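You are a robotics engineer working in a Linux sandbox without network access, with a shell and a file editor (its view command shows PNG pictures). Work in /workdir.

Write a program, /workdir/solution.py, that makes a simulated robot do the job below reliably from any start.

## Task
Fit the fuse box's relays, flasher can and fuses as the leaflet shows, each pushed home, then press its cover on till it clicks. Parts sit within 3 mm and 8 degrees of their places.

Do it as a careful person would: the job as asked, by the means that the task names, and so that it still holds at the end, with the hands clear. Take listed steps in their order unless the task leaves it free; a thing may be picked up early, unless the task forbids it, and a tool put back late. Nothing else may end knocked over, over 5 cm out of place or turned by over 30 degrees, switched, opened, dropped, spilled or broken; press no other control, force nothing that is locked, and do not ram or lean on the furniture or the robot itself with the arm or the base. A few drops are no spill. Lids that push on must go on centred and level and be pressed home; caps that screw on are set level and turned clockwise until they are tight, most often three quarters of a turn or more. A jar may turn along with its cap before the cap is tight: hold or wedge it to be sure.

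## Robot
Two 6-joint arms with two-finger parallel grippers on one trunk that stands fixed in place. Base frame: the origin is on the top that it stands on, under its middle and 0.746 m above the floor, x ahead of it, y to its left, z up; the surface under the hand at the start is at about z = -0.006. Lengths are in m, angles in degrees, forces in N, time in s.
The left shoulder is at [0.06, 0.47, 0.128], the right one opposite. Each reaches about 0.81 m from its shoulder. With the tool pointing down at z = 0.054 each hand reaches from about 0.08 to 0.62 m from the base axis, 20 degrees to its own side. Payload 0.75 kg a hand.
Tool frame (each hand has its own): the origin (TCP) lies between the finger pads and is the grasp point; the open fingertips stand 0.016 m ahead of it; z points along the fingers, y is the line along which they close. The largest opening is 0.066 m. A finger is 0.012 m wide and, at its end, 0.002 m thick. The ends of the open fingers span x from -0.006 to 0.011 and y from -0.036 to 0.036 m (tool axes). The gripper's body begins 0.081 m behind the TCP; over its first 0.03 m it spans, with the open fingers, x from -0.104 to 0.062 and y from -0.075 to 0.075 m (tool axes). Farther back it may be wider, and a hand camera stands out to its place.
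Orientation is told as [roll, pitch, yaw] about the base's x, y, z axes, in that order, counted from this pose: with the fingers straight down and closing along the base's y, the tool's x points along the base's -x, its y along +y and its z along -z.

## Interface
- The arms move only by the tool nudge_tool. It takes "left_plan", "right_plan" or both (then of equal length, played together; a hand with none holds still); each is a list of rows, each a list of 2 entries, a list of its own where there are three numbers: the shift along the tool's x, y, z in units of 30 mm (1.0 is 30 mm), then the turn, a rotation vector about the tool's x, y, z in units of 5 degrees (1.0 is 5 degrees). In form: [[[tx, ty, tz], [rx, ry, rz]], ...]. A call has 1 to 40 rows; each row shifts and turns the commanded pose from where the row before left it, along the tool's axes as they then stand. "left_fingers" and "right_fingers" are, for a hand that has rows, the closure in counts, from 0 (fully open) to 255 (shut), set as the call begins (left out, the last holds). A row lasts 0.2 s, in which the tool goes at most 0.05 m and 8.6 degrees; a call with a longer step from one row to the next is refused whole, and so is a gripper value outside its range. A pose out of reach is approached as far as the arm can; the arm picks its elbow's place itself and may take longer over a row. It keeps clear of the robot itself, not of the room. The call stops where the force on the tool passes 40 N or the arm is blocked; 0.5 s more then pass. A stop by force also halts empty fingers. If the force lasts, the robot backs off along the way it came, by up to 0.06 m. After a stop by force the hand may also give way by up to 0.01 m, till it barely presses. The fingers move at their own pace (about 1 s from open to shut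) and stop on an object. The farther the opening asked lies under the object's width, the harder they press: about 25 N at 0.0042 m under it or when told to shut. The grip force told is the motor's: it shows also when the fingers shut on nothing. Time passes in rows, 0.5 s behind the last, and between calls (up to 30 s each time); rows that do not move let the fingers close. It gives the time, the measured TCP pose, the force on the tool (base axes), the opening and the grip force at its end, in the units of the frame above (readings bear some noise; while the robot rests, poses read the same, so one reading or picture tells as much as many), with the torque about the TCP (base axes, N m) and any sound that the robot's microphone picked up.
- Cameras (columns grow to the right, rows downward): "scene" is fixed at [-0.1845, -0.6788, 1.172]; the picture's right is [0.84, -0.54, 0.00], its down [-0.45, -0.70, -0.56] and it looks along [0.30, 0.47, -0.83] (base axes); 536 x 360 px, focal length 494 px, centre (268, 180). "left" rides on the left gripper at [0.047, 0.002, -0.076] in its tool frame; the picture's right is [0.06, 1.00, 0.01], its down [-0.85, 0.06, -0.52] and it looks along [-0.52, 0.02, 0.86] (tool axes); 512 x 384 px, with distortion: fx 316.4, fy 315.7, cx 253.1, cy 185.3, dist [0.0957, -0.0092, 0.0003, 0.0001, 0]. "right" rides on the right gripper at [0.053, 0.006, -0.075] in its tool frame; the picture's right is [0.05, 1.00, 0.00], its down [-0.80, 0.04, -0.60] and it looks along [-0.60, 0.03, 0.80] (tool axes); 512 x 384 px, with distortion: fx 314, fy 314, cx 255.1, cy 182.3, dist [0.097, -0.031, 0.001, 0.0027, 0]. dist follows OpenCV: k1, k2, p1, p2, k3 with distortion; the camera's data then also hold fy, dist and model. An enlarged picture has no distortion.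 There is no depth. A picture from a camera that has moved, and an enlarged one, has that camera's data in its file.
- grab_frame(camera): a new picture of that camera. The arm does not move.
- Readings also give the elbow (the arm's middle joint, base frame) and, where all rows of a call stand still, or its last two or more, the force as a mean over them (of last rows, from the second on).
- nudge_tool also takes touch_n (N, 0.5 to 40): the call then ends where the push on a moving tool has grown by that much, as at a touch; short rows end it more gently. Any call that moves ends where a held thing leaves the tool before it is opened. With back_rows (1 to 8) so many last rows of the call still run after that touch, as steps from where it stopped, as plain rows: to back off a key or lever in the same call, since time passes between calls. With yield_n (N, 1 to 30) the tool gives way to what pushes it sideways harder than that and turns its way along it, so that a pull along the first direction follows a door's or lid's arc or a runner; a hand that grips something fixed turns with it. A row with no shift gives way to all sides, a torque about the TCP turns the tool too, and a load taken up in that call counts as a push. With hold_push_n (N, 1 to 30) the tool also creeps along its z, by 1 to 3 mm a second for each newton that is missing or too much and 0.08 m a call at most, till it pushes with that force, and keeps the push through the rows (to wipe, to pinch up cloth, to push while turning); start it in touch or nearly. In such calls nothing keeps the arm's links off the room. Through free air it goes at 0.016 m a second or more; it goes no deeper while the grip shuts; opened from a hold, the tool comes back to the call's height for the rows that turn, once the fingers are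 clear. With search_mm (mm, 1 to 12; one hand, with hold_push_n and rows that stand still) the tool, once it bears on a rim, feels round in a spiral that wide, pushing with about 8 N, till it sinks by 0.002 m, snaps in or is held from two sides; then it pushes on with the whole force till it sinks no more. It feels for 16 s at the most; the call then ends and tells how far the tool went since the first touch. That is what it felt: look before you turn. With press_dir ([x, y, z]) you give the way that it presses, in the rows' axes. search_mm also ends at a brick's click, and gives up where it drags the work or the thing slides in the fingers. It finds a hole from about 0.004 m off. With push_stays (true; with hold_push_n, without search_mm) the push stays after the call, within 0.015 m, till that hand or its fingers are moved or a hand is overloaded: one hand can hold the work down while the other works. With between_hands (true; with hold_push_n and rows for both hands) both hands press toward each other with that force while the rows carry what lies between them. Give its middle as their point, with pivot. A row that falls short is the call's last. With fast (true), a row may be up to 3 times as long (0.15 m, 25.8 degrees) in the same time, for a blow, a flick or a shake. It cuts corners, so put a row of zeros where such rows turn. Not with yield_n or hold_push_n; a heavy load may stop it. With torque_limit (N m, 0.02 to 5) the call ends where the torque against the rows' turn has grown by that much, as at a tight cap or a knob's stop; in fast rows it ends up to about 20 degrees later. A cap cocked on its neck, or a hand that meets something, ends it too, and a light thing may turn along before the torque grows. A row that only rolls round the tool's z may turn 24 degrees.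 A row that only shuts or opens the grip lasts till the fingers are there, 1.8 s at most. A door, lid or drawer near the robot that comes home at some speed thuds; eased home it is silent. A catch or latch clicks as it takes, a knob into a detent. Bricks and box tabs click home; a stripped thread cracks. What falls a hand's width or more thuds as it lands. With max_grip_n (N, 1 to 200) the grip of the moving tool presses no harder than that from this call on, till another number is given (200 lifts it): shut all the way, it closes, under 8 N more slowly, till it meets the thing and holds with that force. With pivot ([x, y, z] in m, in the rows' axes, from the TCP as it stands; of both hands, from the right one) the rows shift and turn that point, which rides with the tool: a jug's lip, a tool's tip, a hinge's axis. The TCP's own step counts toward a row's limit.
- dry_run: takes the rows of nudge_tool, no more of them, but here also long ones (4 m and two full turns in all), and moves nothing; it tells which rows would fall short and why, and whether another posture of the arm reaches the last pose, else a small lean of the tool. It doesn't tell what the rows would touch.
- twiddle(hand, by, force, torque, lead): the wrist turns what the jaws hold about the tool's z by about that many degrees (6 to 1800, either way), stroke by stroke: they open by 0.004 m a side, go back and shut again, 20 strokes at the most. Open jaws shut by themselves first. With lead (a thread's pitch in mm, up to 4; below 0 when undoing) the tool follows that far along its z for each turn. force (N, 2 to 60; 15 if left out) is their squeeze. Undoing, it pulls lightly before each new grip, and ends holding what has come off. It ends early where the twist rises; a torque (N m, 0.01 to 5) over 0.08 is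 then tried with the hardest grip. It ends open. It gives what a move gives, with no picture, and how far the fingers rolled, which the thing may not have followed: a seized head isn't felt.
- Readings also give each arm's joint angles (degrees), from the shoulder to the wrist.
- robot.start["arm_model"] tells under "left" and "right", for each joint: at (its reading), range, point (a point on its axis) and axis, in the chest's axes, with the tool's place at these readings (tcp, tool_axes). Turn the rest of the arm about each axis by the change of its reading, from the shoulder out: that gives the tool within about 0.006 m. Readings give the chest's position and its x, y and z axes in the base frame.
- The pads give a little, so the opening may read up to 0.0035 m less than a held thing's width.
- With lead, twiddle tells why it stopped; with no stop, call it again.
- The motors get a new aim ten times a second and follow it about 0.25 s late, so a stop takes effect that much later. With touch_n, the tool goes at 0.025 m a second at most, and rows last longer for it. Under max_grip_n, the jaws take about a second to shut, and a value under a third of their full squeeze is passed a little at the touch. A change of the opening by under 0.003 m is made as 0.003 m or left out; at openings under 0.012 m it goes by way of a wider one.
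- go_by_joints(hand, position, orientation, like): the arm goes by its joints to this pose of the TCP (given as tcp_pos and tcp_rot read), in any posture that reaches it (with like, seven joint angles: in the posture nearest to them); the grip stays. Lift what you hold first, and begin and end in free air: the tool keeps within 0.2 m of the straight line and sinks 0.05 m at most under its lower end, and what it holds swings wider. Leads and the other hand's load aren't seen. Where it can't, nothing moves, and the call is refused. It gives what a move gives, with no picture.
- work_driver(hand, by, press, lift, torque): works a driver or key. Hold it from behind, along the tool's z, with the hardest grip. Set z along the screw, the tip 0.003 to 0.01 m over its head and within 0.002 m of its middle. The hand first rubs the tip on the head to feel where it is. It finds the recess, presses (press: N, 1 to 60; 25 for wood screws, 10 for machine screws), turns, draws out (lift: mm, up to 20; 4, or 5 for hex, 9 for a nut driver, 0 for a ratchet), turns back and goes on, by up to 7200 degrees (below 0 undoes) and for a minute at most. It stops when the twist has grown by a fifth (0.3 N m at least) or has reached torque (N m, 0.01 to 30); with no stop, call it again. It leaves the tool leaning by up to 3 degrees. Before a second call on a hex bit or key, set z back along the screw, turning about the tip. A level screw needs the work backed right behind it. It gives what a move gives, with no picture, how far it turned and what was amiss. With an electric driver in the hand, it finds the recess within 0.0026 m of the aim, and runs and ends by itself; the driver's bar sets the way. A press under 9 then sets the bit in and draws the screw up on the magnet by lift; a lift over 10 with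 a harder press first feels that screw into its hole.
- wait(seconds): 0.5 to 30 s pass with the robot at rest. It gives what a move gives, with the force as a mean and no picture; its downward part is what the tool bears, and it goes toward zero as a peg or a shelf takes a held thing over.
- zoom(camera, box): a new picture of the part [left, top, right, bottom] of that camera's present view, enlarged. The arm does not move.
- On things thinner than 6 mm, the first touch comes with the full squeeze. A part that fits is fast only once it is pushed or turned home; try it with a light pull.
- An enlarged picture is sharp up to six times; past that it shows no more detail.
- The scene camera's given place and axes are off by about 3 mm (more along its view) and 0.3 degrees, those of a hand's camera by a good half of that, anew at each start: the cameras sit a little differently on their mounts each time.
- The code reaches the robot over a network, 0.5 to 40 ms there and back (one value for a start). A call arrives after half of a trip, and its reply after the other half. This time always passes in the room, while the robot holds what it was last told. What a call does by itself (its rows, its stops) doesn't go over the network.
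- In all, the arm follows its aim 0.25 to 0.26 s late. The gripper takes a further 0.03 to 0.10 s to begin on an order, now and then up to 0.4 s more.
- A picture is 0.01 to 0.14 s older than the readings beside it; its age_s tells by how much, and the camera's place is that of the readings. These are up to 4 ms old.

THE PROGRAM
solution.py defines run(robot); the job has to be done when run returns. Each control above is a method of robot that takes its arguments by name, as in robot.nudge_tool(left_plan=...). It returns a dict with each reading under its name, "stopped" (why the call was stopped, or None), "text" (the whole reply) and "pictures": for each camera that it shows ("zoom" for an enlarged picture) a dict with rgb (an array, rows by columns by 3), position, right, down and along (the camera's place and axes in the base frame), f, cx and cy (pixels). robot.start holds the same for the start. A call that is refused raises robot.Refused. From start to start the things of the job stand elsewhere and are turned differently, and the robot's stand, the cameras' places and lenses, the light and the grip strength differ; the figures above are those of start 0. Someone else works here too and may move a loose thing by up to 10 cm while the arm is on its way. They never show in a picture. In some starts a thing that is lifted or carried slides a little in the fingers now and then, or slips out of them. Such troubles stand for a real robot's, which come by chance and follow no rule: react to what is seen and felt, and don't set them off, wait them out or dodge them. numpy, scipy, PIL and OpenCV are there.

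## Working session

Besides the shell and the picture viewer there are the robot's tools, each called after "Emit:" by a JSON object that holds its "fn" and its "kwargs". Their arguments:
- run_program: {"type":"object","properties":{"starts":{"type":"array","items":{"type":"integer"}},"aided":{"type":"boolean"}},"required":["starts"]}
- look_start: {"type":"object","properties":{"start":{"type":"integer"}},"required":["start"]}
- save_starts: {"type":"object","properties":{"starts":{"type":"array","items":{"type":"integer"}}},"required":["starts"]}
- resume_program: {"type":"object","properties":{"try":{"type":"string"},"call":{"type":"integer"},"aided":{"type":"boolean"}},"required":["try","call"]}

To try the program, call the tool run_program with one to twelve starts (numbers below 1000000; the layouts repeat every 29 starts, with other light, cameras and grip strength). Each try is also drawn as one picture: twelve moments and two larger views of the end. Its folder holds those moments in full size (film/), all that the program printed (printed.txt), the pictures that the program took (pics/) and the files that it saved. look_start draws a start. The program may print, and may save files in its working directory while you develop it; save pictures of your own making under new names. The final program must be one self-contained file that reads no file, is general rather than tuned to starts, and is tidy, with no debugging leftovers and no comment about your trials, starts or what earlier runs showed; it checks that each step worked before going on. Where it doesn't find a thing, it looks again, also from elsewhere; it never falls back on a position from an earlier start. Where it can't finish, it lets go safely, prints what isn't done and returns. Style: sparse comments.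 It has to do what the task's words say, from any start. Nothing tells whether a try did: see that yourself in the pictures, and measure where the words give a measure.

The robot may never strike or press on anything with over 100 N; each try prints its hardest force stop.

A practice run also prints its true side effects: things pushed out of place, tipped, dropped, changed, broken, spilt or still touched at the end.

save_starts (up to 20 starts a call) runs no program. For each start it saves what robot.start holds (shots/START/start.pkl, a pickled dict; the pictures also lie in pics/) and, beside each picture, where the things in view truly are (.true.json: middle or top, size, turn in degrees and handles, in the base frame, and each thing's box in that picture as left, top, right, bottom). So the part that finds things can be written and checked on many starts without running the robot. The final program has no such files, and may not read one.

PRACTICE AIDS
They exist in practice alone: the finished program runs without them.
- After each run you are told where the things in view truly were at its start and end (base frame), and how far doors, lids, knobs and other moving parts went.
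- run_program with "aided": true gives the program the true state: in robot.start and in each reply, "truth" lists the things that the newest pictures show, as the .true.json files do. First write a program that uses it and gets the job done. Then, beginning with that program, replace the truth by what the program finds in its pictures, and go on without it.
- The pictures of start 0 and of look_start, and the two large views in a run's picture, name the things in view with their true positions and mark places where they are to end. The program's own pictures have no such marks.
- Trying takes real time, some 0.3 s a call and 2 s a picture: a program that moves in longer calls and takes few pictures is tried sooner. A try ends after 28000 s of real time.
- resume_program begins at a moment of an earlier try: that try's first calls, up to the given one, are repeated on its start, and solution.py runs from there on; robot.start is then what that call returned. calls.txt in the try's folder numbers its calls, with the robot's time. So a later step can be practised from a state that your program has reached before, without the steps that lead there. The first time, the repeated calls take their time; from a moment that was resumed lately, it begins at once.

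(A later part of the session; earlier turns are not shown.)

```bash
cd /workdir && cat src/f_box.py src/g_part.py src/h_leaflet.py
```

```text
# ---------------------------------------------------------------- the box, and the arms' true geometry

class Box:
    def __init__(self):
        self.T = self.seen = None
        self.scale, self.fitted = 0.96, {}
        self.lost, self.false_alarms = False, 0

    def shape(self, spacing=4.0):
        return box_shape(self.scale, tuple(self.fitted.get(seat) for seat in range(len(SEATS))), spacing)

    def seat(self, seat):
        return self.seen @ shift((-Z * LEDGE if seat == COVER else np.r_[SEATS[seat], 0]) * self.scale * MM)

    def corners(self):
        return apply(self.T, np.array(list(itertools.product((-107, 107), (-51, 51), (-30, 0)))) * self.scale * MM)

    def blocks(self):
        return [bounds(self.T, corners) for corners in self.shape().corners]

    def search(self, view, middle, table):
        """The best fit anywhere within 0.2 m of a place."""
        deck = shift(np.r_[middle[:2], table + BOX_HEIGHT * self.scale * MM])
        coarse, fine = self.shape(9), self.shape()
        plan = view.facing(deck, (0.3, 0.3), 900)
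        poses = [shift(Z * dz) @ deck @ turn(Z * yaw) for yaw in range(0, 360, 4) for dz in (-0.012, 0.012)]
        guesses = [T for _, T, _ in slide(plan, coarse, poses, 0.2, 0.003, 6)]
        return max((refine(view, fine, T @ turn(Z * flip), belief(0.03, 5), 0.006, rounds=7)
                    for T in guesses for flip in (0, 180)), key=lambda fit: fit.score)

    def match(self, view, reach, turns=(0,), prior=belief(0.02, 4)):
        """The best fit near the place where the box is thought to be."""
        shape = self.shape()
        guesses = [T for _, T, _ in slide(view, shape, [self.T @ turn(Z * yaw) for yaw in turns], reach, 0.002, 3)]
        guesses += [guesses[0] @ shift(X * x * self.scale) for x in (-0.021, 0.021)] if reach > 0.01 else [self.T]
        return max((refine(view, shape, T, prior, 0.004, self.T, 6) for T in guesses), key=lambda fit: fit.score)

    def place(self, T):
        self.T, self.seen = pose(rot(Z * heading(T[:, 0])), np.r_[T[:2, 3], self.T[2, 3]]), T
        self.lost = False

    def follow(self, view, reach, least=0.52):
        """Updates the box's pose from a picture; gives whether it was there, or None if too little of it is in view."""
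        if view.shows(view.outline(self.shape(), self.T)[2]).sum() < 30:
            return None
        fit = self.match(view, reach, (-2, 0, 2), belief([0.003, 0.003, 0.001], [0.2, 0.2, 1.5]))
        show(view, [(self.shape(), fit.T)], f"box {fit.score:.2f} n{len(fit.support)} {dv(fit.T, self.T).round(1)}")  #dbg
        found = fit.score > least - 0.04 * min(self.false_alarms, 3)
        if found:
            self.place(fit.T)
        return found


def fit_fingers(arm, view, prior):
    """Where an arm's fingers are in a picture, in that arm's tool frame."""
    view = view.within(arm.tool)
    view.hidden, view.channels = 0 * view.hidden, {}
    shape = finger_shape(arm.gap)
    guess = slide(view, shape, [np.eye(4)], 0.005, 0.0005, 1)[0][1]
    return refine(view, shape, guess, prior, 0.001, anchor=np.eye(4))


class Calibration:
    """Finds joint offsets, camera mounts and the box's pose and size from views of the box and the fingers."""

    def __init__(self, arms, box):
        self.arms, self.box, self.first = arms, box, box.T
        self.sightings, self.fingers = [], []
        self.x = np.zeros(7 + 12 * len(arms))
        self.spread = np.r_[[100] * 3, 0.1, 0.1, 30, 3, np.tile([3] * 6 + [2] * 3 + [0.25] * 3, len(arms))]

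    def unpack(self, x):
        level = pose(rot(Z * heading(self.first[:, 0])), self.first[:3, 3])
        arms = {arm: (v[:6], arm.bracket @ pose(rot(v[9:]), v[6:9] * MM)) for arm, v in zip(self.arms, x[7:].reshape(-1, 12))}
        return shift(x[:3] * MM) @ level @ turn(x[3:6]), 0.96 + x[6] / 100, arms

    def misfit(self, x):
        T, scale, arms = self.unpack(x)
        rows = []
        for arm, q, seen in self.sightings:
            offsets, mount = arms[arm]
            found = forward(arm.side, q + offsets) @ mount @ pose(seen, seen[:3, 3] * scale)
            rows.append(deviation(found, T) / np.repeat([0.6 * MM, 0.005], 3))
        for arm, seen in self.fingers:
            rows.append(deviation(seen, inv(arms[arm][1]), TIP) / [0.5 * MM, 0.4 * MM, 1.5 * MM, 0.02, 0.02, 0.006])
        return np.array(rows)

    def add(self, arm, view, fit):
        seen = inv(view.camera) @ fit.T
        self.sightings.append((arm, arm.q, pose(seen, seen[:3, 3] / self.box.scale)))
        fingers = fit_fingers(arm, view, belief(0.002, 0.3))
        if fingers.score > 0.6 and len(fingers.support) > 70:
            self.fingers.append((arm, inv(arm.mount) @ fingers.T))
        for robust in (0, 1, 1):
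            rows = self.misfit(self.x)
            weight = 1 / np.sqrt(1 + robust * (rows ** 2).sum(1, keepdims=True) / 25)
            J = np.array([((self.misfit(self.x + d) - rows) * weight).ravel() / 0.01 for d in np.eye(len(self.x)) * 0.01])
            self.x -= np.linalg.solve(J @ J.T + np.diag(self.spread ** -2.0), J @ (rows * weight).ravel() + self.x / self.spread ** 2)
        self.box.T, self.box.scale, arms = self.unpack(self.x)
        for arm, (offsets, mount) in arms.items():
            arm.offsets, arm.mount = offsets.copy(), mount


def find_box(room, arms, box):
    """Looks for the box with the free hands; gives the arm, the view and the fit."""
    spots = [(0.24, -0.07), (0.24, 0.1), (0.24, -0.25), (0.12, 0.0), (0.38, -0.1), (0.36, 0.2), (0.15, 0.25), (0.12, -0.2)]
    for x, y in spots if box.T is None else [box.T[:2, 3], *spots]:
        arm, target = arms[bool(y < 0)], np.array([x, y, room.table])
        arm = arm.other if arm.load else arm
        if box.T is not None:
            room.park(arm.other)
        if room.visit(arm, target, (0.36, 0.32, 0.28), sight_lines((0, 15)), -0.15):
            view = arm.look()
            fit = box.search(view, target, room.table)
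            show(view, [(box.shape(), fit.T)], f"find box {fit.score:.2f}")  #dbg
            if fit.score > 0.6 and len(fit.support) > 0.6 * len(view.outline(box.shape(), fit.T)[0]):
                return arm, view, fit
    raise Trouble("the fuse box wasn't found")


def calibrate(room, arms, box):
    arm, view, fit = find_box(room, arms, box)
    box.T = fit.T
    calibration = Calibration(arms, box)
    calibration.add(arm, view, fit)
    for arm in (arm, arm.other):
        room.park(arm.other)
        pool = np.vstack([room.viewpoints(arm, box.T[:3, 3], d, sight_lines((0, 25, 45)), -0.25) for d in (0.2, 0.25, 0.31)])
        traits = np.c_[pool[:, :5] * [2, 1, 0.7, 1, 1], 35 * np.cos(np.radians(pool[:, 5])), 35 * np.sin(np.radians(pool[:, 5]))]
        chosen = [norm(traits - traits.mean(0)).argmin()]
        while len(chosen) < min(13, len(pool)):
            chosen.append(norm(traits[:, None] - traits[chosen]).min(1).argmax())
        good = 0
        for k in chosen[:1] + sorted(chosen[1:8], key=lambda k: pool[k, 5]) + chosen[8:]:
            room.travel(arm, pool[k], WIDE)
            view = arm.look(np.r_[box.corners(), apply(arm.tool, [Y * 0.04, -Y * 0.04])], 0.03 if good < 2 else 0.008)
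            fit = box.match(view, 0.06, range(-12, 13, 3)) if good < 2 else box.match(view, 0.015, (-2, 0, 2))
            show(view, [(box.shape(), fit.T)], f"calib {fit.score:.2f} {np.array(apart(fit.T, box.T)) * [1000, 1]}")  #dbg
            if fit.score > 0.62:
                calibration.add(arm, view, fit)
                good += 1
            if good == 8:
                break
        if good < 4:
            raise Trouble(f"the {arm.side} hand's camera doesn't make out the box")
    if (norm(calibration.misfit(calibration.x)[:len(calibration.sightings), :2]) > 6).sum() > 1:
        raise Trouble("the box moved while it was being measured")
    box.seen = box.T
    room.table = box.T[2, 3] - BOX_HEIGHT * box.scale * MM
    log("calib", calibration.x[:7], calibration.x[7:19], calibration.x[19:], "worst", np.sort(norm(calibration.misfit(calibration.x)[:len(calibration.sightings), :2]))[-4:], "rms", calibration.misfit(calibration.x)[:len(calibration.sightings)].std(0), len(calibration.fingers), calibration.misfit(calibration.x)[len(calibration.sightings):].std(0), "box", box.T[:3, 3] * 1000, heading(box.T[:, 0]), box.scale, room.table)  #dbg


# ---------------------------------------------------------------- parts

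def grasp(point, approach, closing):
    """The tool pose with the fingertips at a point."""
    return pose(np.c_[np.cross(closing, approach), closing, approach], point) @ shift(-TIP)


class Part:
    """T is its pose where it lies. In a hand, held is its pose in the tool frame and end is where it is held from."""

    def __init__(self, kind, scale):
        self.kind, self.unit, self.shape = kind, scale * MM, part_shape(kind, scale)
        self.colour = self.T = self.held = self.end = self.imprint = None
        self.across = Y if kind == "cover" else X
        self.score, self.doubtful = 0, False

    @property
    def middle(self):
        return apply(self.T, self.shape.centre)

    @property
    def foot(self):
        return apply(self.T, self.shape.hull)[:, 2].min()

    def blocks(self):
        return [bounds(self.T, corners) for corners in (self.shape.corners if self.kind == "cover" else [self.shape.hull])]

    def bulk(self, T):
        frame, half = bounds(T, self.shape.hull)
        return apply(frame, half * list(itertools.product((-1, -0.5, 0, 0.5, 1), (-1, 1), (-1, 1))))

    def closing(self, end):
        return {"side": np.cross(Z, self.across), "length": Z}.get(end, self.across)

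    def width(self, end):
        if end == "length":
            return self.unit * (HEIGHT[self.kind] + BLADE)
        return self.unit * (14 if self.kind == "cover" else 6.8 if self.kind == "fuse" and abs(self.closing(end)[0]) > 0.7 else 28)

    def corners(self, T):
        return apply(T, self.shape.hull)

    def grasps(self, end):
        """Tool poses in the part's frame that hold it from its 'head', its 'foot', its 'side' or by its 'length'."""
        height = HEIGHT[self.kind]
        if end == "head":
            ways = [(Z * (height - (13 if self.kind == "cover" else 11)), -Z)]
        elif end == "foot":
            ways = [(Z * (height - 16), Z)]
        else:
            middle, depth = {"fuse": (9.5, 4.6), "relay": (12.5, 4), "can": (16, 4)}[self.kind]
            point = Z * middle if end == "side" else Z * (height - BLADE) / 2 + np.cross(Z, self.across) * 3
            ways = [(point + way * depth, way) for way in (-self.across, self.across)]
        return [grasp(point * self.unit, approach, sign * self.closing(end)) for point, approach in ways for sign in (1, -1)]

    def reach(self, grip):
        """The tool pose for a grip on the part where it lies, going no deeper than to brush the table."""
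        T = self.T @ grip
        lowest = apply(T, np.r_[finger_corners(0.03, 1)[0], finger_corners(0.03, -1)[0]] * MM)[:, 2].min()
        return shift(Z * max(self.foot - 0.3 * MM - lowest, 0)) @ T

    def upper_end(self):
        """The end that faces up where it lies; this settles across which faces a hand takes it over."""
        up = self.T[2, :3]
        if abs(up[2]) > 0.7:
            return "head" if up[2] > 0 else "foot"
        self.across = rot(Z * (heading(up) if self.kind == "can" else 90 * round(heading(up) / 90))) @ X
        return "side"

    def resting(self, R, place):
        """The pose with these axes on a level surface, with the middle over a place on it."""
        return pose(R, place - Z * ((self.shape.hull - self.shape.centre) @ R[2]).min()) @ shift(-self.shape.centre)

    def attitudes(self, effort):
        """Ways in which the part may lie: the usual one, all level ones, or any."""
        if effort > 1:
            return Rotation.random(1200, random_state=0).as_matrix()
        lying = rot(Y * {"fuse": 87, "relay": 90, "can": 92}[self.kind])
        ways = [(lying, 360), (lying @ rot(Z * 90), 360), (np.eye(3), 180), (rot(X * 180), 180)][:4 if effort else 1]
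        return [rot(Z * yaw) @ R for R, period in ways for yaw in range(0, period, 8)]

    def settle(self, view, table):
        """A picture tells distance poorly: a part that is seen near the table's level is moved onto it, along the sight."""
        sight = self.middle - view.camera[:3, 3]
        if self.foot < table + 0.006:
            self.T = shift(sight * (table - self.foot) / sight[2]) @ self.T

    def convincing(self, fit, leeway=0.0):
        """Whether a fit has found the outline, and also such blades and label as should show."""
        tags = [tag for tag in (LABEL, BLADES)[:1 + (fit.T[2, 2] < 0.9)] if (fit.tags == tag).sum() >= 10]
        return fit.score > (0.58 if tags else 0.66) - leeway and all(fit.share([tag]) > 0.42 - 2 * leeway for tag in tags)

    def head_in(self, view, spare=(0, 0)):
        """The print on a held fuse's head, from a picture in the tool frame."""
        return view.facing(self.held @ shift(Z * HEIGHT["fuse"] * self.unit), np.add((3, 10.5), spare) * MM, 8000).tone

    def find_blades(self, view, fit):
        """The can's outline doesn't tell how it is rolled, so its blades are tried all round."""
        fits = [refine(view, self.shape, fit.T @ turn(Z * roll), belief(0.0003, [0.5, 0.5, 8], fit.T), 0.001, rounds=2)
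                for roll in range(-84, 91, 12) if self.kind == "can"]
        best = max([fit] + fits, key=lambda other: other.share([BLADES]))
        return best if best.share([BLADES]) > max(0.35, fit.share([BLADES]) + 0.05) else fit


# ---------------------------------------------------------------- the leaflet

SHEET, PLAN, PLAN_SCALE = np.array([210, 149.5, 0]), np.array([151.5, -83, 0]), 0.42
LEAN = 60


def rectangle(shape, middle, half, **marks):
    for out, along in ((X * half[0], Y * half[1]), (Y * half[1], X * half[0])):
        for sign in (-1, 1):
            shape.edge(middle + sign * out - along, middle + sign * out + along, Z, Z, **marks)


def sheet_shape():
    shape = Shape(1, 10)
    rectangle(shape, 0, SHEET)
    rectangle(shape, PLAN, np.array([107, 51]) * PLAN_SCALE, spacing=3)
    for x in (-101, 0, 101):
        shape.edge((x, -142, 0), (x, 118, 0), Z, Z, spacing=15)
    shape.edge((-202, -12, 0), (202, -12, 0), Z, Z, spacing=15)
    return shape.done(np.zeros(3))


def plan_shape():
    """The finished box as the leaflet draws it from above."""
    shape = Shape(PLAN_SCALE, 4)
    rectangle(shape, 0, (107, 51), spacing=8)
    rectangle(shape, 0, (35, 7))
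    for x, y in SEATS[5:]:
        rectangle(shape, np.array([x, y, 0]), (4.5, 14.6))
    return shape.done(np.zeros(3))


def find_sheet(view, spot):
    shape, guesses = sheet_shape(), []
    for yaw in range(-35, 36, 5):
        plane = pose(rot(Z * (yaw - 90)) @ rot(X * LEAN), spot)
        poses = [shift((spot - view.camera[:3, 3]) * (k - 1)) @ plane for k in np.geomspace(0.65, 1.4, 24)]
        guesses += slide(view.facing(plane, (0.55, 0.3), 600), shape, poses, 0.33, 0.005, 2)
    guesses = sorted(guesses, key=lambda guess: -guess[0])[:5]
    return max((refine(view, shape, T, belief(0.05, [2, 2, 5]), 0.006) for _, T, _ in guesses), key=lambda fit: fit.score)


def mean_colour(view, points):
    uv = view.project(points)
    seen = view.shows(uv)
    return np.median(sample(view.rgb, uv)[seen], axis=0) if seen.mean() > 0.6 else None


def hue(rgb):
    """Hue (degrees) and saturation of a colour."""
    return cv2.cvtColor(np.float32([[rgb]]), cv2.COLOR_RGB2HSV)[0, 0, :2]


def read_plan(view, T):
    """The kind and colour of the part in each seat; None if the drawing can't be read."""
    def colour(middle, offsets):
        points = np.add(middle, list(offsets))
        return mean_colour(view, apply(T, np.c_[points, 0 * points[:, 0]] * PLAN_SCALE * MM))

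    ring = [(s * r * a, s * r * b) for s in (-1, 1) for r in (10, 11, 12) for a, b in ((1, 0), (0, 1))]
    paper = colour((0, 0), itertools.product(range(-90, 91, 15), (-62, 62)))
    deck = colour((0, 0), itertools.product((-85, -70, -55, 55, 70, 85), (-3, 0, 3)))
    sides = [colour(seat, ring) for seat in SEATS[:5]]
    corners = [colour(seat, itertools.product((-12.3, -11.7, 11.7, 12.3), repeat=2)) for seat in SEATS[:5]]
    fuses = [colour(seat, itertools.product((-1.5, 0, 1.5), range(-10, 11, 2))) for seat in SEATS[5:]]
    if any(c is None for c in [paper, deck] + sides + corners + fuses) or min(hue(c / paper)[1] for c in fuses) < 0.25:
        return None
    plan = []
    for side, corner in zip(sides, corners):
        light = side.sum() > deck.sum()
        plan.append(("can" if light and 2 * corner.sum() < (side + deck).sum() else "relay", side / paper))
    return plan + [("fuse", c / paper) for c in fuses]


def read_leaflet(room, arms):
    for y in (-0.15, -0.3, 0.0, 0.15, -0.22, -0.08, -0.42, 0.3):
        arm, spot = arms[y < 0.1], np.array([0.63, y, room.table + 0.12])
        if not room.visit(arm, spot, (0.48, 0.43, 0.38), sight_lines((52, 60), (-15, 0, 15)), -0.15):
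            continue
        view = arm.look()
        sheet, eye = find_sheet(view, spot), view.camera[:3, 3]
        show(view, [(sheet_shape(), sheet.T)], f"sheet {sheet.score:.2f}")  #dbg
        if sheet.score < 0.65:
            continue
        scale = (room.table - eye[2]) / (apply(sheet.T, -Y * SHEET * MM)[2] - eye[2])
        frame = pose(sheet.T, eye + scale * (sheet.T[:3, 3] - eye))
        middle = apply(frame, PLAN * scale * MM)
        for arm, headings in itertools.product((arm, arm.other), ((-10, 0, 10), (-30, 30))):
            if room.visit(arm, middle, (0.4, 0.45, 0.35), sight_lines((45, 55), headings), -0.2):
                view = arm.look(middle, 0.055)
                eye = view.camera[:3, 3]
                fit = track(view, plan_shape(), pose(frame, eye + (middle - eye) / scale), belief(0.015, 3), 0.015)
                show(view, [(plan_shape(), fit.T)], f"plan {fit.score:.2f}")  #dbg
                plan = read_plan(view, fit.T) if fit.score > 0.65 else None
                if plan:
                    room.leaflet = frame @ shift(-Z * 0.06), SHEET * scale * MM + Z * 0.06
                    log("plan", [(k[0], *(hue(c) * [1, 100]).astype(int).tolist(), int(c.max() * 100)) for k, c in plan])  #dbg
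                    return plan
    raise Trouble("the leaflet couldn't be read")
```

```bash
cd /workdir && cat src/i_find.py src/dev.py build.py
```

```text
# ---------------------------------------------------------------- finding the loose parts

CELLS = np.array(list(itertools.product(np.arange(0.03, 0.62, 0.025), np.arange(-0.6, 0.61, 0.025))))


def outlooks(room, arm, cells):
    """Random clear postures that look down, and which places on the table the camera sees from each."""
    toward = -np.sign(SHOULDER[arm.side][1])
    low, high = np.array([(-50, -40, 30, -45, 40, -170), (100, 45, 140, 45, 120, 170)])
    pool = room.dice.uniform(low, high, (6000, 6)) * [toward, 1, 1, 1, 1, 1]
    _, wrist, axes = chain(arm.side, pool + arm.offsets)
    eyes = wrist + axes @ (arm.mount[:3, 3] + Z * HAND)
    fit = (np.abs(eyes[:, 2] - room.table - 0.32) < 0.05) & ((axes @ arm.mount[:3, :3] @ unit([0, -0.25, 1]))[:, 2] < -0.85)
    pool = pool[fit][room.clearance(arm, pool[fit]) > 2 * MARGIN][:300]
    view = View(arm.lens, arm.mount)
    for sign in (-1, 1):
        view.hide(finger_corners(WIDE, sign).reshape(-1, 3) * MM, 0.008)
    posts = np.r_[MAST[:12], [np.r_[SHOULDER[side][:2], z, 0.07] for side in SHOULDER for z in (0.03, 0.1)]]
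    seen = []
    for q in pool:
        view.camera = forward(arm.side, q + arm.offsets) @ arm.mount
        sight = unit(cells - view.camera[:3, 3])
        miss = norm(np.cross(sight[:, None], posts[:, :3] - view.camera[:3, 3])) - posts[:, 3]
        seen.append(view.shows(view.project(cells), 32) & (sight[:, 2] < -0.72) & (miss.min(1) > 0.01))
    return [(arm, q, mask) for q, mask in zip(pool, seen)]


def survey(room, arms, cells, weights):
    """Yields an arm at one posture after another until its camera has faced all of these places."""
    cells = np.c_[cells, np.full(len(cells), room.table)]
    pool, unseen = [item for arm in arms for item in outlooks(room, arm, cells)], np.ones(len(cells), bool)
    while pool:
        arm, q, seen = max(pool, key=lambda item: weights[item[2] & unseen].sum() / (500 + norm(item[1] - item[0].q)))
        if not (seen & unseen).any():
            return
        unseen &= ~seen
        room.park(arm.other)
        room.travel(arm, q, WIDE)
        yield arm


def disc(radius):
    grid = np.arange(-radius, radius + 1)
    return (np.hypot(grid[:, None], grid) <= radius).astype(np.uint8)


def peaks(strength, least, radius):
    """Pixels of the local maxima, the highest first."""
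    v, u = np.nonzero((strength > least) & (strength == cv2.dilate(strength, disc(radius))))
    return np.c_[u, v][np.argsort(-strength[v, u])]


def from_above(view, level, pixels):
    return view.facing(shift(np.r_[view.camera[:2, 3], level]), (0.4, 0.4), pixels)


def blobs(plan):
    """How much something of about a part's size stands out from all that is around it, in a view from above."""
    seen, rgb = plan.hidden == 0, plan.rgb.copy()
    rgb[~seen] = np.median(rgb[seen], axis=0)
    tone = np.log(cv2.medianBlur(rgb, 5).astype(np.float32) + 25)
    tone -= 0.35 * tone.mean(2, keepdims=True)
    contrast = []
    for angle in range(0, 360, 20):
        ring = [np.roll(tone, (rot(Z * angle)[:2, 0] * r).round().astype(int), (0, 1)) for r in (8, 11, 14, 17)]
        contrast.append(np.max([norm(tone - outside) for outside in ring], axis=0))
    strength = cv2.morphologyEx(np.sort(contrast, axis=0)[:3].mean(0), cv2.MORPH_OPEN, disc(2))
    return cv2.GaussianBlur(strength, (0, 0), 2.5) * cv2.erode(1 - plan.hidden, disc(6))


def find_cover(view, table, scale):
    """Looks for the cover's dark handle, and for the edges of its glass around that."""
    cover = Part("cover", scale)
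    level = table + cover.shape.centre[2]
    plan = from_above(view, level, 400)
    tone, yaws, bars = plan.tone.mean(2), range(0, 180, 8), []
    for yaw in yaws:
        def at(x, y):
            return np.roll(tone, ((rot(Z * yaw) @ [x, y, 0])[1::-1] * [0.4, -0.4]).round().astype(int), (0, 1))
        around = [at(x, y) for x in range(-40, 41, 20) for y in (-19, 19)] + [at(-46, 0), at(46, 0)]
        bars.append(np.sort(around, axis=0)[:3].mean(0) - np.max([at(x, 0) for x in range(-24, 25, 8)], axis=0))
    for u, v in peaks(np.max(bars, axis=0) * cv2.erode(1 - plan.hidden, disc(8)), 0.2, 12)[:4]:
        T = pose(rot(Z * yaws[np.argmax([bar[v, u] for bar in bars])]), plan.on_level([u, v], level))
        fit = track(view, cover.shape, T @ shift(-cover.shape.centre), belief([0.01, 0.01, 0.002], [0.5, 0.5, 8]), 0.012,
                    [Z * angle for angle in range(-12, 13, 3)])
        if fit.share([BODY]) > 0.65 and fit.share([GLASS]) > 0.52 and (fit.tags == GLASS).sum() > 35:
            show(view, [(cover.shape, fit.T)], f"cover {fit.share([BODY]):.2f} {fit.share([GLASS]):.2f}")  #dbg
            cover.T, cover.score = fit.T, fit.score
            return cover


def colour_of(view, part):
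    """The colour of a part's body where it has no glare, against the brightness of its surroundings."""
    mask, body = np.zeros_like(view.hidden), part.shape.corners[part.kind == "can"]
    body = apply(part.T, body.mean(0) + 0.85 * (body - body.mean(0)))
    cv2.fillConvexPoly(mask, cv2.convexHull(view.project(body).astype(np.int32)), 1)
    pixels = cv2.blur(view.rgb, (3, 3))[mask > view.hidden].astype(float)
    return pixels[np.argsort(pixels.min(1))[:len(pixels) // 2 + 1]].mean(0) / np.percentile(view.rgb.max(2), 75)


def identify(view, place, kind, scale, table, effort):
    """A part of this kind in the pose that best fits the picture at a place; None if it isn't one."""
    part, fits, spot = Part(kind, scale), [], view.project(place)
    standing = [rot(Z * yaw) for yaw in range(0, 180, 8)]
    cases = [(part.attitudes(effort), 0), (standing, (FOAM - BLADE) * part.unit)]
    cases += [(part.attitudes(1), height) for height in (0.022, 0.045) if effort]
    for attitudes, height in cases:
        poses = [part.resting(R, Z * (table + height)) for R in attitudes]
        poses = [shift(view.on_level(spot, apply(T, part.shape.centre)[2]) * [1, 1, 0]) @ T for T in poses]
        for _, T, start in slide(view, part.shape, poses, 0.02, 0.0012, 6 if effort > 1 else 2):
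            middle = apply(T, part.shape.centre)
            T = shift(view.on_level(view.project(middle), apply(start, part.shape.centre)[2]) - middle) @ T
            prior = belief(0.02, 10) if effort else belief([0.01, 0.01, 0.002], [3, 3, 10])
            fits.append(refine(view, part.shape, T, prior, 0.002, rounds=4))
    fit = max(fits, key=lambda fit: fit.support.sum() / (len(view.outline(part.shape, fit.T)[0]) + 20))
    if fit.score < 0.5 or len(fit.support) < 0.8 * len(view.outline(part.shape, fit.T)[0]):
        return None
    fit = part.find_blades(view, fit)
    part.T, part.score = fit.T, fit.score
    part.colour = colour_of(view, part)
    warm = abs(wrap(hue(part.colour)[0] - 30)) < 50
    vivid = np.ptp(part.colour) > 0.06 + (0.42 if warm else 0.15) * part.colour.max()
    log("   id", kind, fit.score, fit.share([BLADES]), (fit.tags == BLADES).sum(), fit.share([LABEL]), (fit.tags == LABEL).sum(), part.colour, vivid, part.convincing(fit), f"{fit.T[2, 2]:.2f} {(part.foot - table) * 1000:.0f}", truth_at(part.middle))  #dbg
    part.settle(view, table)
    return part if part.convincing(fit) and vivid == (kind == "fuse") else None


def mismatch(wanted, part, tint=0):
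    """Under 1 if a part is of the kind and colour wanted; a tint turns red hues the most."""
    kind, colour = wanted
    if kind != part.kind:
        return np.inf
    if kind == "fuse":
        aim = wrap(hue(colour)[0] - 120) + 120
        sway, leeway = (np.interp(aim, (0, 23, 45, 60, 120), row) for row in ((1, 0.58, 0.33, 0.33, 0.4), (13, 12, 12, 12, 45)))
        return (wrap(hue(part.colour)[0] - aim - sway * tint) / leeway) ** 2
    return (np.log(part.colour.mean() / (0.7 * colour.mean())) / 1.2) ** 2 if kind == "relay" else 0


def same(part, other):
    """Whether two sightings are of one part."""
    distance = norm((other.middle - part.middle)[:2])
    alike = part.T[:3, 2] @ other.T[:3, 2] > 0.96 and mismatch((other.kind, other.colour), part) < 1
    return distance < (0.025 if alike else 0.008) and (part.kind == "cover") == (other.kind == "cover")


class Stock:
    """The loose parts that have been seen, and which seat each is for."""

    def __init__(self, room, arms, box):
        self.room, self.arms, self.box = room, arms, box
        self.plan, self.parts, self.rejected, self.tried = [], [], [], []
        self.lost_near, self.hopeless, self.tint = None, False, 0
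        self.bare = np.zeros(len(CELLS), bool)

    def wanted(self):
        return [seat for seat in range(len(self.plan)) if seat not in self.box.fitted]

    def tries(self, part):
        return sum(norm(place - part.middle) < 0.02 for place in self.tried)

    def assign(self, first=None):
        """The part for each empty seat that has one; the seat named is served first, with the part tried least."""
        seats = self.wanted()
        misfit = np.array([[mismatch(self.plan[seat], part, self.tint) for part in self.parts] for seat in seats])
        extra = np.array([[(seat == first) * 0.03 * (min(self.tries(part), 3) - 4) - part.score for part in self.parts] for seat in seats])
        pairs = zip(*linear_sum_assignment(np.where(misfit < 1, misfit + extra, 100)))
        return {seats[row]: self.parts[column] for row, column in pairs if misfit[row, column] < 1}

    def missing(self):
        return {self.plan[seat][0] for seat in set(self.wanted()) - set(self.assign())}

    def add(self, part):
        self.parts = [other for other in self.parts if not same(part, other)] + [part]
        if not self.box.fitted:
            self.tint = min(range(-30, 31, 2), key=lambda tint: (tint / 45) ** 2 + sum(
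                min(1, *(mismatch(wanted, part, tint) for wanted in self.plan)) for part in self.parts))
            log("tint", self.tint) if not self.missing() else 0  #dbg

    def remove(self, part, lost_near=None):
        self.parts, self.lost_near = [other for other in self.parts if other is not part], lost_near

    def known(self, view, arm, place, blocks):
        """Whether the line of sight to a place meets something that needn't be looked at more closely."""
        eye = view.camera[:3, 3]
        line = place + unit(eye - place) * np.arange(0, 0.1, 0.004)[:, None]
        balls = np.r_[MAST, np.c_[arm.other.balls(arm.other.q), BALL_RADII], np.c_[arm.balls(arm.q), BALL_RADII][-7:]]
        return (min(distance_from(*block, line).min() for block in blocks) < 0.003
                or (norm(np.cross(unit(place - eye), balls[:, :3] - eye)) < balls[:, 3]).any()
                or any(norm(place - other) < 0.015 for other in self.rejected)
                or norm(CELLS - place[:2]).min() > 0.05 or unit(place - eye)[2] > -0.66)

    def is_fitted(self, view, part):
        """Whether a sighting is of a part that is in its seat already."""
        sight = unit(part.middle - view.camera[:3, 3])
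        return any(norm(np.cross(sight, apply(self.box.seat(seat), part.shape.centre) - part.middle)) < 0.016
                   and mismatch(self.plan[seat], part, self.tint) < 1.5 for seat in self.box.fitted)

    def note_bare(self, plan, level):
        usual = np.median(plan.tone[plan.hidden == 0], axis=0)
        plain = (norm(plan.tone - usual) < 0.25) & (plan.hidden == 0) & (np.ptp(usual) > 0.2)
        uv = plan.project(np.c_[CELLS, np.full(len(CELLS), level)])
        self.bare |= plan.shows(uv) & (sample(cv2.erode(plain.astype(np.uint8), disc(22)), uv) > 0)

    def scan(self, arm, effort, centre, radius):
        view, level = arm.look(), self.room.table + 0.008
        plan = from_above(view, level, 500)
        self.note_bare(plan, level)
        cover = "cover" in self.missing() and find_cover(view, self.room.table, self.box.scale)
        if cover:
            self.add(cover)
        ignored = self.box.blocks()
        if effort and self.box.follow(view, 0.025):
            ignored = [] if effort > 1 else self.box.blocks()[2:]
        spots = peaks(blobs(plan), 0.13 if effort else 0.2, 8)
        margins = cv2.distanceTransform(1 - plan.hidden, cv2.DIST_L2, 3)[spots[:, 1], spots[:, 0]] / 500
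        for place, margin in zip(plan.on_level(spots, level), margins):
            kinds = self.missing() - {"cover"}
            blocks = [self.room.leaflet] + ignored + [part.blocks()[0] for part in self.parts]
            if not kinds or margin < 0.019 or norm(place[:2] - centre) > radius + 0.03 or self.known(view, arm, place, blocks):
                continue
            close = arm.look(place, 0.042)
            found = [identify(close, place, kind, self.box.scale, self.room.table, effort) for kind in sorted(kinds)]
            part = max(filter(None, found), key=lambda part: part.score, default=None)
            show(close, [(part.shape, part.T)] if part else [], f"{part.kind} {part.score:.2f} {part.middle * 1000} hue {hue(part.colour)[0]:.0f} {part.colour.mean():.2f} {truth_at(part.middle)}" if part else f"none {place * 1000} {truth_at(place)}")  #dbg
            if part and not self.is_fitted(close, part):
                self.add(part)
            elif margin > 0.035:
                self.rejected.append(place)

    def search(self, centre, stages):
        """Looks round a place, farther and harder in stages, until every empty seat has its part."""
        TAG[0] = "search"  #dbg
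        for radius, effort in stages:
            if self.missing():
                log("search", centre, radius, effort, self.missing())  #dbg
                self.rejected, away = [], norm(CELLS - centre)
                for arm in survey(self.room, self.arms, CELLS[away < radius], 1 / (0.3 * min(radius, 1) + away[away < radius]) ** 3):
                    self.scan(arm, effort, centre, radius)
                    if not self.missing():
                        break

    def part_for(self, seat):
        near, self.lost_near = self.lost_near, None
        if near is not None:
            self.search(near[:2], ((0.15, 1), (0.22, 1), (0.15, 2), (1, 1)))
        elif seat not in self.assign(seat):
            self.search(self.box.T[:2, 3], ((1, 0), (1, 1), (0.5, 2)))
        self.hopeless = seat not in self.assign(seat)
        if self.hopeless:
            raise Trouble(f"no {self.plan[seat][0]} was found")
        return self.assign(seat)[seat]


import pickle, time, os
np.set_printoptions(suppress=True, linewidth=250, precision=2)
MOVES, VIEWS, TAG, SHOWN, CALLS = [], [], [""], [0], [0, 0.0]
BEGAN = time.time()
def log(*a):
    with open("log.txt", "a") as f: print(f"[{CALLS[0]} {CALLS[1]:.0f}s]", *[round(x, 4) if isinstance(x, float) else x for x in a], file=f)
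def keep_view(arm, view, picture):
    view.number = CALLS[0]
    VIEWS.append(dict(n=CALLS[0], tag=TAG[0], side=arm.side, k=len(VIEWS) + 1, f=picture["f"], cx=picture["cx"], cy=picture["cy"], camera=view.camera, hidden=cv2.imencode(".png", view.hidden)[1], tool=arm.tool, other=arm.other.tool, gap=arm.gap, ogap=arm.other.gap, truth=LAST.get("truth")))
def show(view, items, text="", marks=()):
    k = 1.5
    im = cv2.resize(view.rgb[..., ::-1].copy(), None, fx=k, fy=k, interpolation=cv2.INTER_CUBIC)
    im = (255 * (im / 255.) ** 0.7).astype(np.uint8)
    for (shape, T), col in zip(items, [(0, 255, 0), (0, 0, 255), (255, 255, 0), (255, 0, 255)] * 9):
        uv = view.outline(shape, T)[2]
        for u in (uv[view.shows(uv)] + 0.5) * k - 0.5:
            cv2.circle(im, tuple(np.round(u * 16).astype(int).tolist()), 14, col, -1, cv2.LINE_AA, 4)
    for m in marks: cv2.circle(im, tuple((view.project(m) * k).astype(int).tolist()), 14, (255, 0, 255), 1)
    text = f"{getattr(view, 'number', '')} {text}"
    cv2.putText(im, text, (3, 20), 0, 0.7, (0, 0, 0), 4); cv2.putText(im, text, (3, 20), 0, 0.7, (0, 255, 255), 2)
    SHOWN[0] += 1; cv2.imwrite(f"v{SHOWN[0]:03d}.jpg", im, [1, 80]); log(f"v{SHOWN[0]:03d}", text)
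LAST = {}
def truth_at(p):
    T = [(norm(np.array(t["centre"][:2]) - p[:2]), t["name"]) for t in LAST.get("truth") or [] if "centre" in t]
    return f"<{min(T)[1]} {min(T)[0] * 1000:.0f}>" if T and min(T)[0] < 0.028 else "<>"
def truth_tilt(p):
    T = [(norm(np.array(t["centre"]) - p), t["name"], t.get("tilt", 0)) for t in LAST.get("truth") or [] if "centre" in t]
    return f"<{min(T)[1]} tilt {min(T)[2]}>" if T else "<>"
class Counted:
    def __init__(self, robot): self.robot = robot; self.start = robot.start; self.Refused = robot.Refused
    def __getattr__(self, name):
        def call(**kw):
            CALLS[0] += 1; r = getattr(self.robot, name)(**kw); CALLS[1] = r.get("clock", CALLS[1]); LAST.clear(); LAST.update(r)
            if r.get("heard"): log("SOUND", r["heard"])
            r.pop("pictures", None) if name != "zoom" else None
            return r
        return call
def dump():
    pickle.dump(dict(moves=MOVES, views=VIEWS), open("data.pkl", "wb")); log("cpu", time.process_time(), "wall", time.time() - BEGAN, time.strftime("%H:%M:%S"))
def devrun(job):
    def run(robot):
        try: job(Counted(robot))
        except BaseException:
            import traceback; log(traceback.format_exc()); raise
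        finally: dump()
    return run


def load_state(robot,path):
    S=pickle.load(open(path,'rb')); arms=[]
    for side,(o,m,b,aim,lens) in zip(('left','right'),S['arms']):
        a=Arm.__new__(Arm); a.robot,a.side,a.offsets,a.mount,a.bracket,a.aim,a.lens,a.load=robot,side,o,m,b,aim,lens,None; a.bias=np.zeros(6); arms.append(a)
    arms[0].other,arms[1].other=arms[1],arms[0]; r=robot.wait(seconds=0.5)
    for a in arms: a.read(r)
    room,box=Room(),Box(); box.T,box.scale=S['box']; box.seen=box.T; room.table=S['table']; box.fitted=S.get('fitted',{})
    return arms,room,box,S
def save_state(arms,room,box,name='state.pkl',**more):
    pickle.dump(dict(box=(box.T,box.scale),fitted=box.fitted,table=room.table,arms=[(a.offsets,a.mount,a.bracket,a.aim,a.lens) for a in arms],calls=CALLS[0],**more),open(name,'wb')); log('saved',name)
def dv(A,B,p=(0,0,0)): return deviation(A,B,p)*np.repeat([1000,57.3],3)
def rep(arm,T,t): log(t,arm.side,'err',dv(arm.tool,T,TIP),'F',arm.force,'lag',arm.aim-arm.q,'gap',arm.gap)


def flat(o, job):
    if isinstance(o, Part): return ('PART', {k: v for k, v in o.__dict__.items() if k != 'shape'})
    if isinstance(o, list): return [flat(x, job) for x in o]
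    return o
def unflat(o):
    if isinstance(o, tuple) and len(o) == 2 and isinstance(o[0], str) and o[0] == 'PART':
        p = Part(o[1]['kind'], o[1]['unit'] / MM); p.__dict__.update(o[1]); return p
    if isinstance(o, list): return [unflat(x) for x in o]
    return o
def members(job): return dict(left=job.arms[0], right=job.arms[1], room=job.room, box=job.box, stock=job.stock)
def checkpoint(job, seat):
    S = {n: {k: flat(v, job) for k, v in o.__dict__.items() if k not in ('robot', 'other', 'room', 'arms', 'box', 'lens')} for n, o in members(job).items()}
    S['lens'] = [{k: (np.broadcast_to(np.uint8(0), v.shape) if k == 'rgb' else v) for k, v in a.lens.items() if k != 'rgb'} for a in job.arms]
    pickle.dump(S, open(f'cp{CALLS[0]}.pkl', 'wb')); log('=== SEAT', seat, job.stock.plan[seat][0], 'checkpoint', CALLS[0])
def restore(robot, path):
    S = pickle.load(open(path, 'rb')); CALLS[0] = int(path.split('cp')[-1][:-4])
    r = dict(robot.wait(seconds=0.5)); r['pictures'] = {s: dict(l, rgb=np.zeros((384, 512, 3), np.uint8)) for s, l in zip(SHOULDER, S['lens'])}; robot.start = r
    job = Job(robot)
    for n, o in members(job).items(): o.__dict__.update({k: unflat(v) for k, v in S[n].items()})
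    for a in job.arms: a.read(r)
    return job


import sys,glob,re
# build.py [final | extra.py]
arg=sys.argv[1] if len(sys.argv)>1 else ''
parts=[open(f).read() for f in sorted(glob.glob('/workdir/src/[a-z]_*.py'))]
if arg=='final':
    s=''.join(l for l in ''.join(parts).splitlines(True) if '#dbg' not in l).rstrip()+'\n'
else:
    s=parts[0]+open('/workdir/src/dev.py').read()+''.join(parts[1:])
    open('/workdir/tmp/lib.py','w').write(s)
    s+=(open(arg).read() if arg else '')+'\nrun = devrun(run)\n'
open('/workdir/solution.py','w').write(s); compile(s,'solution.py','exec'); print(len(s.splitlines()),'lines')
```

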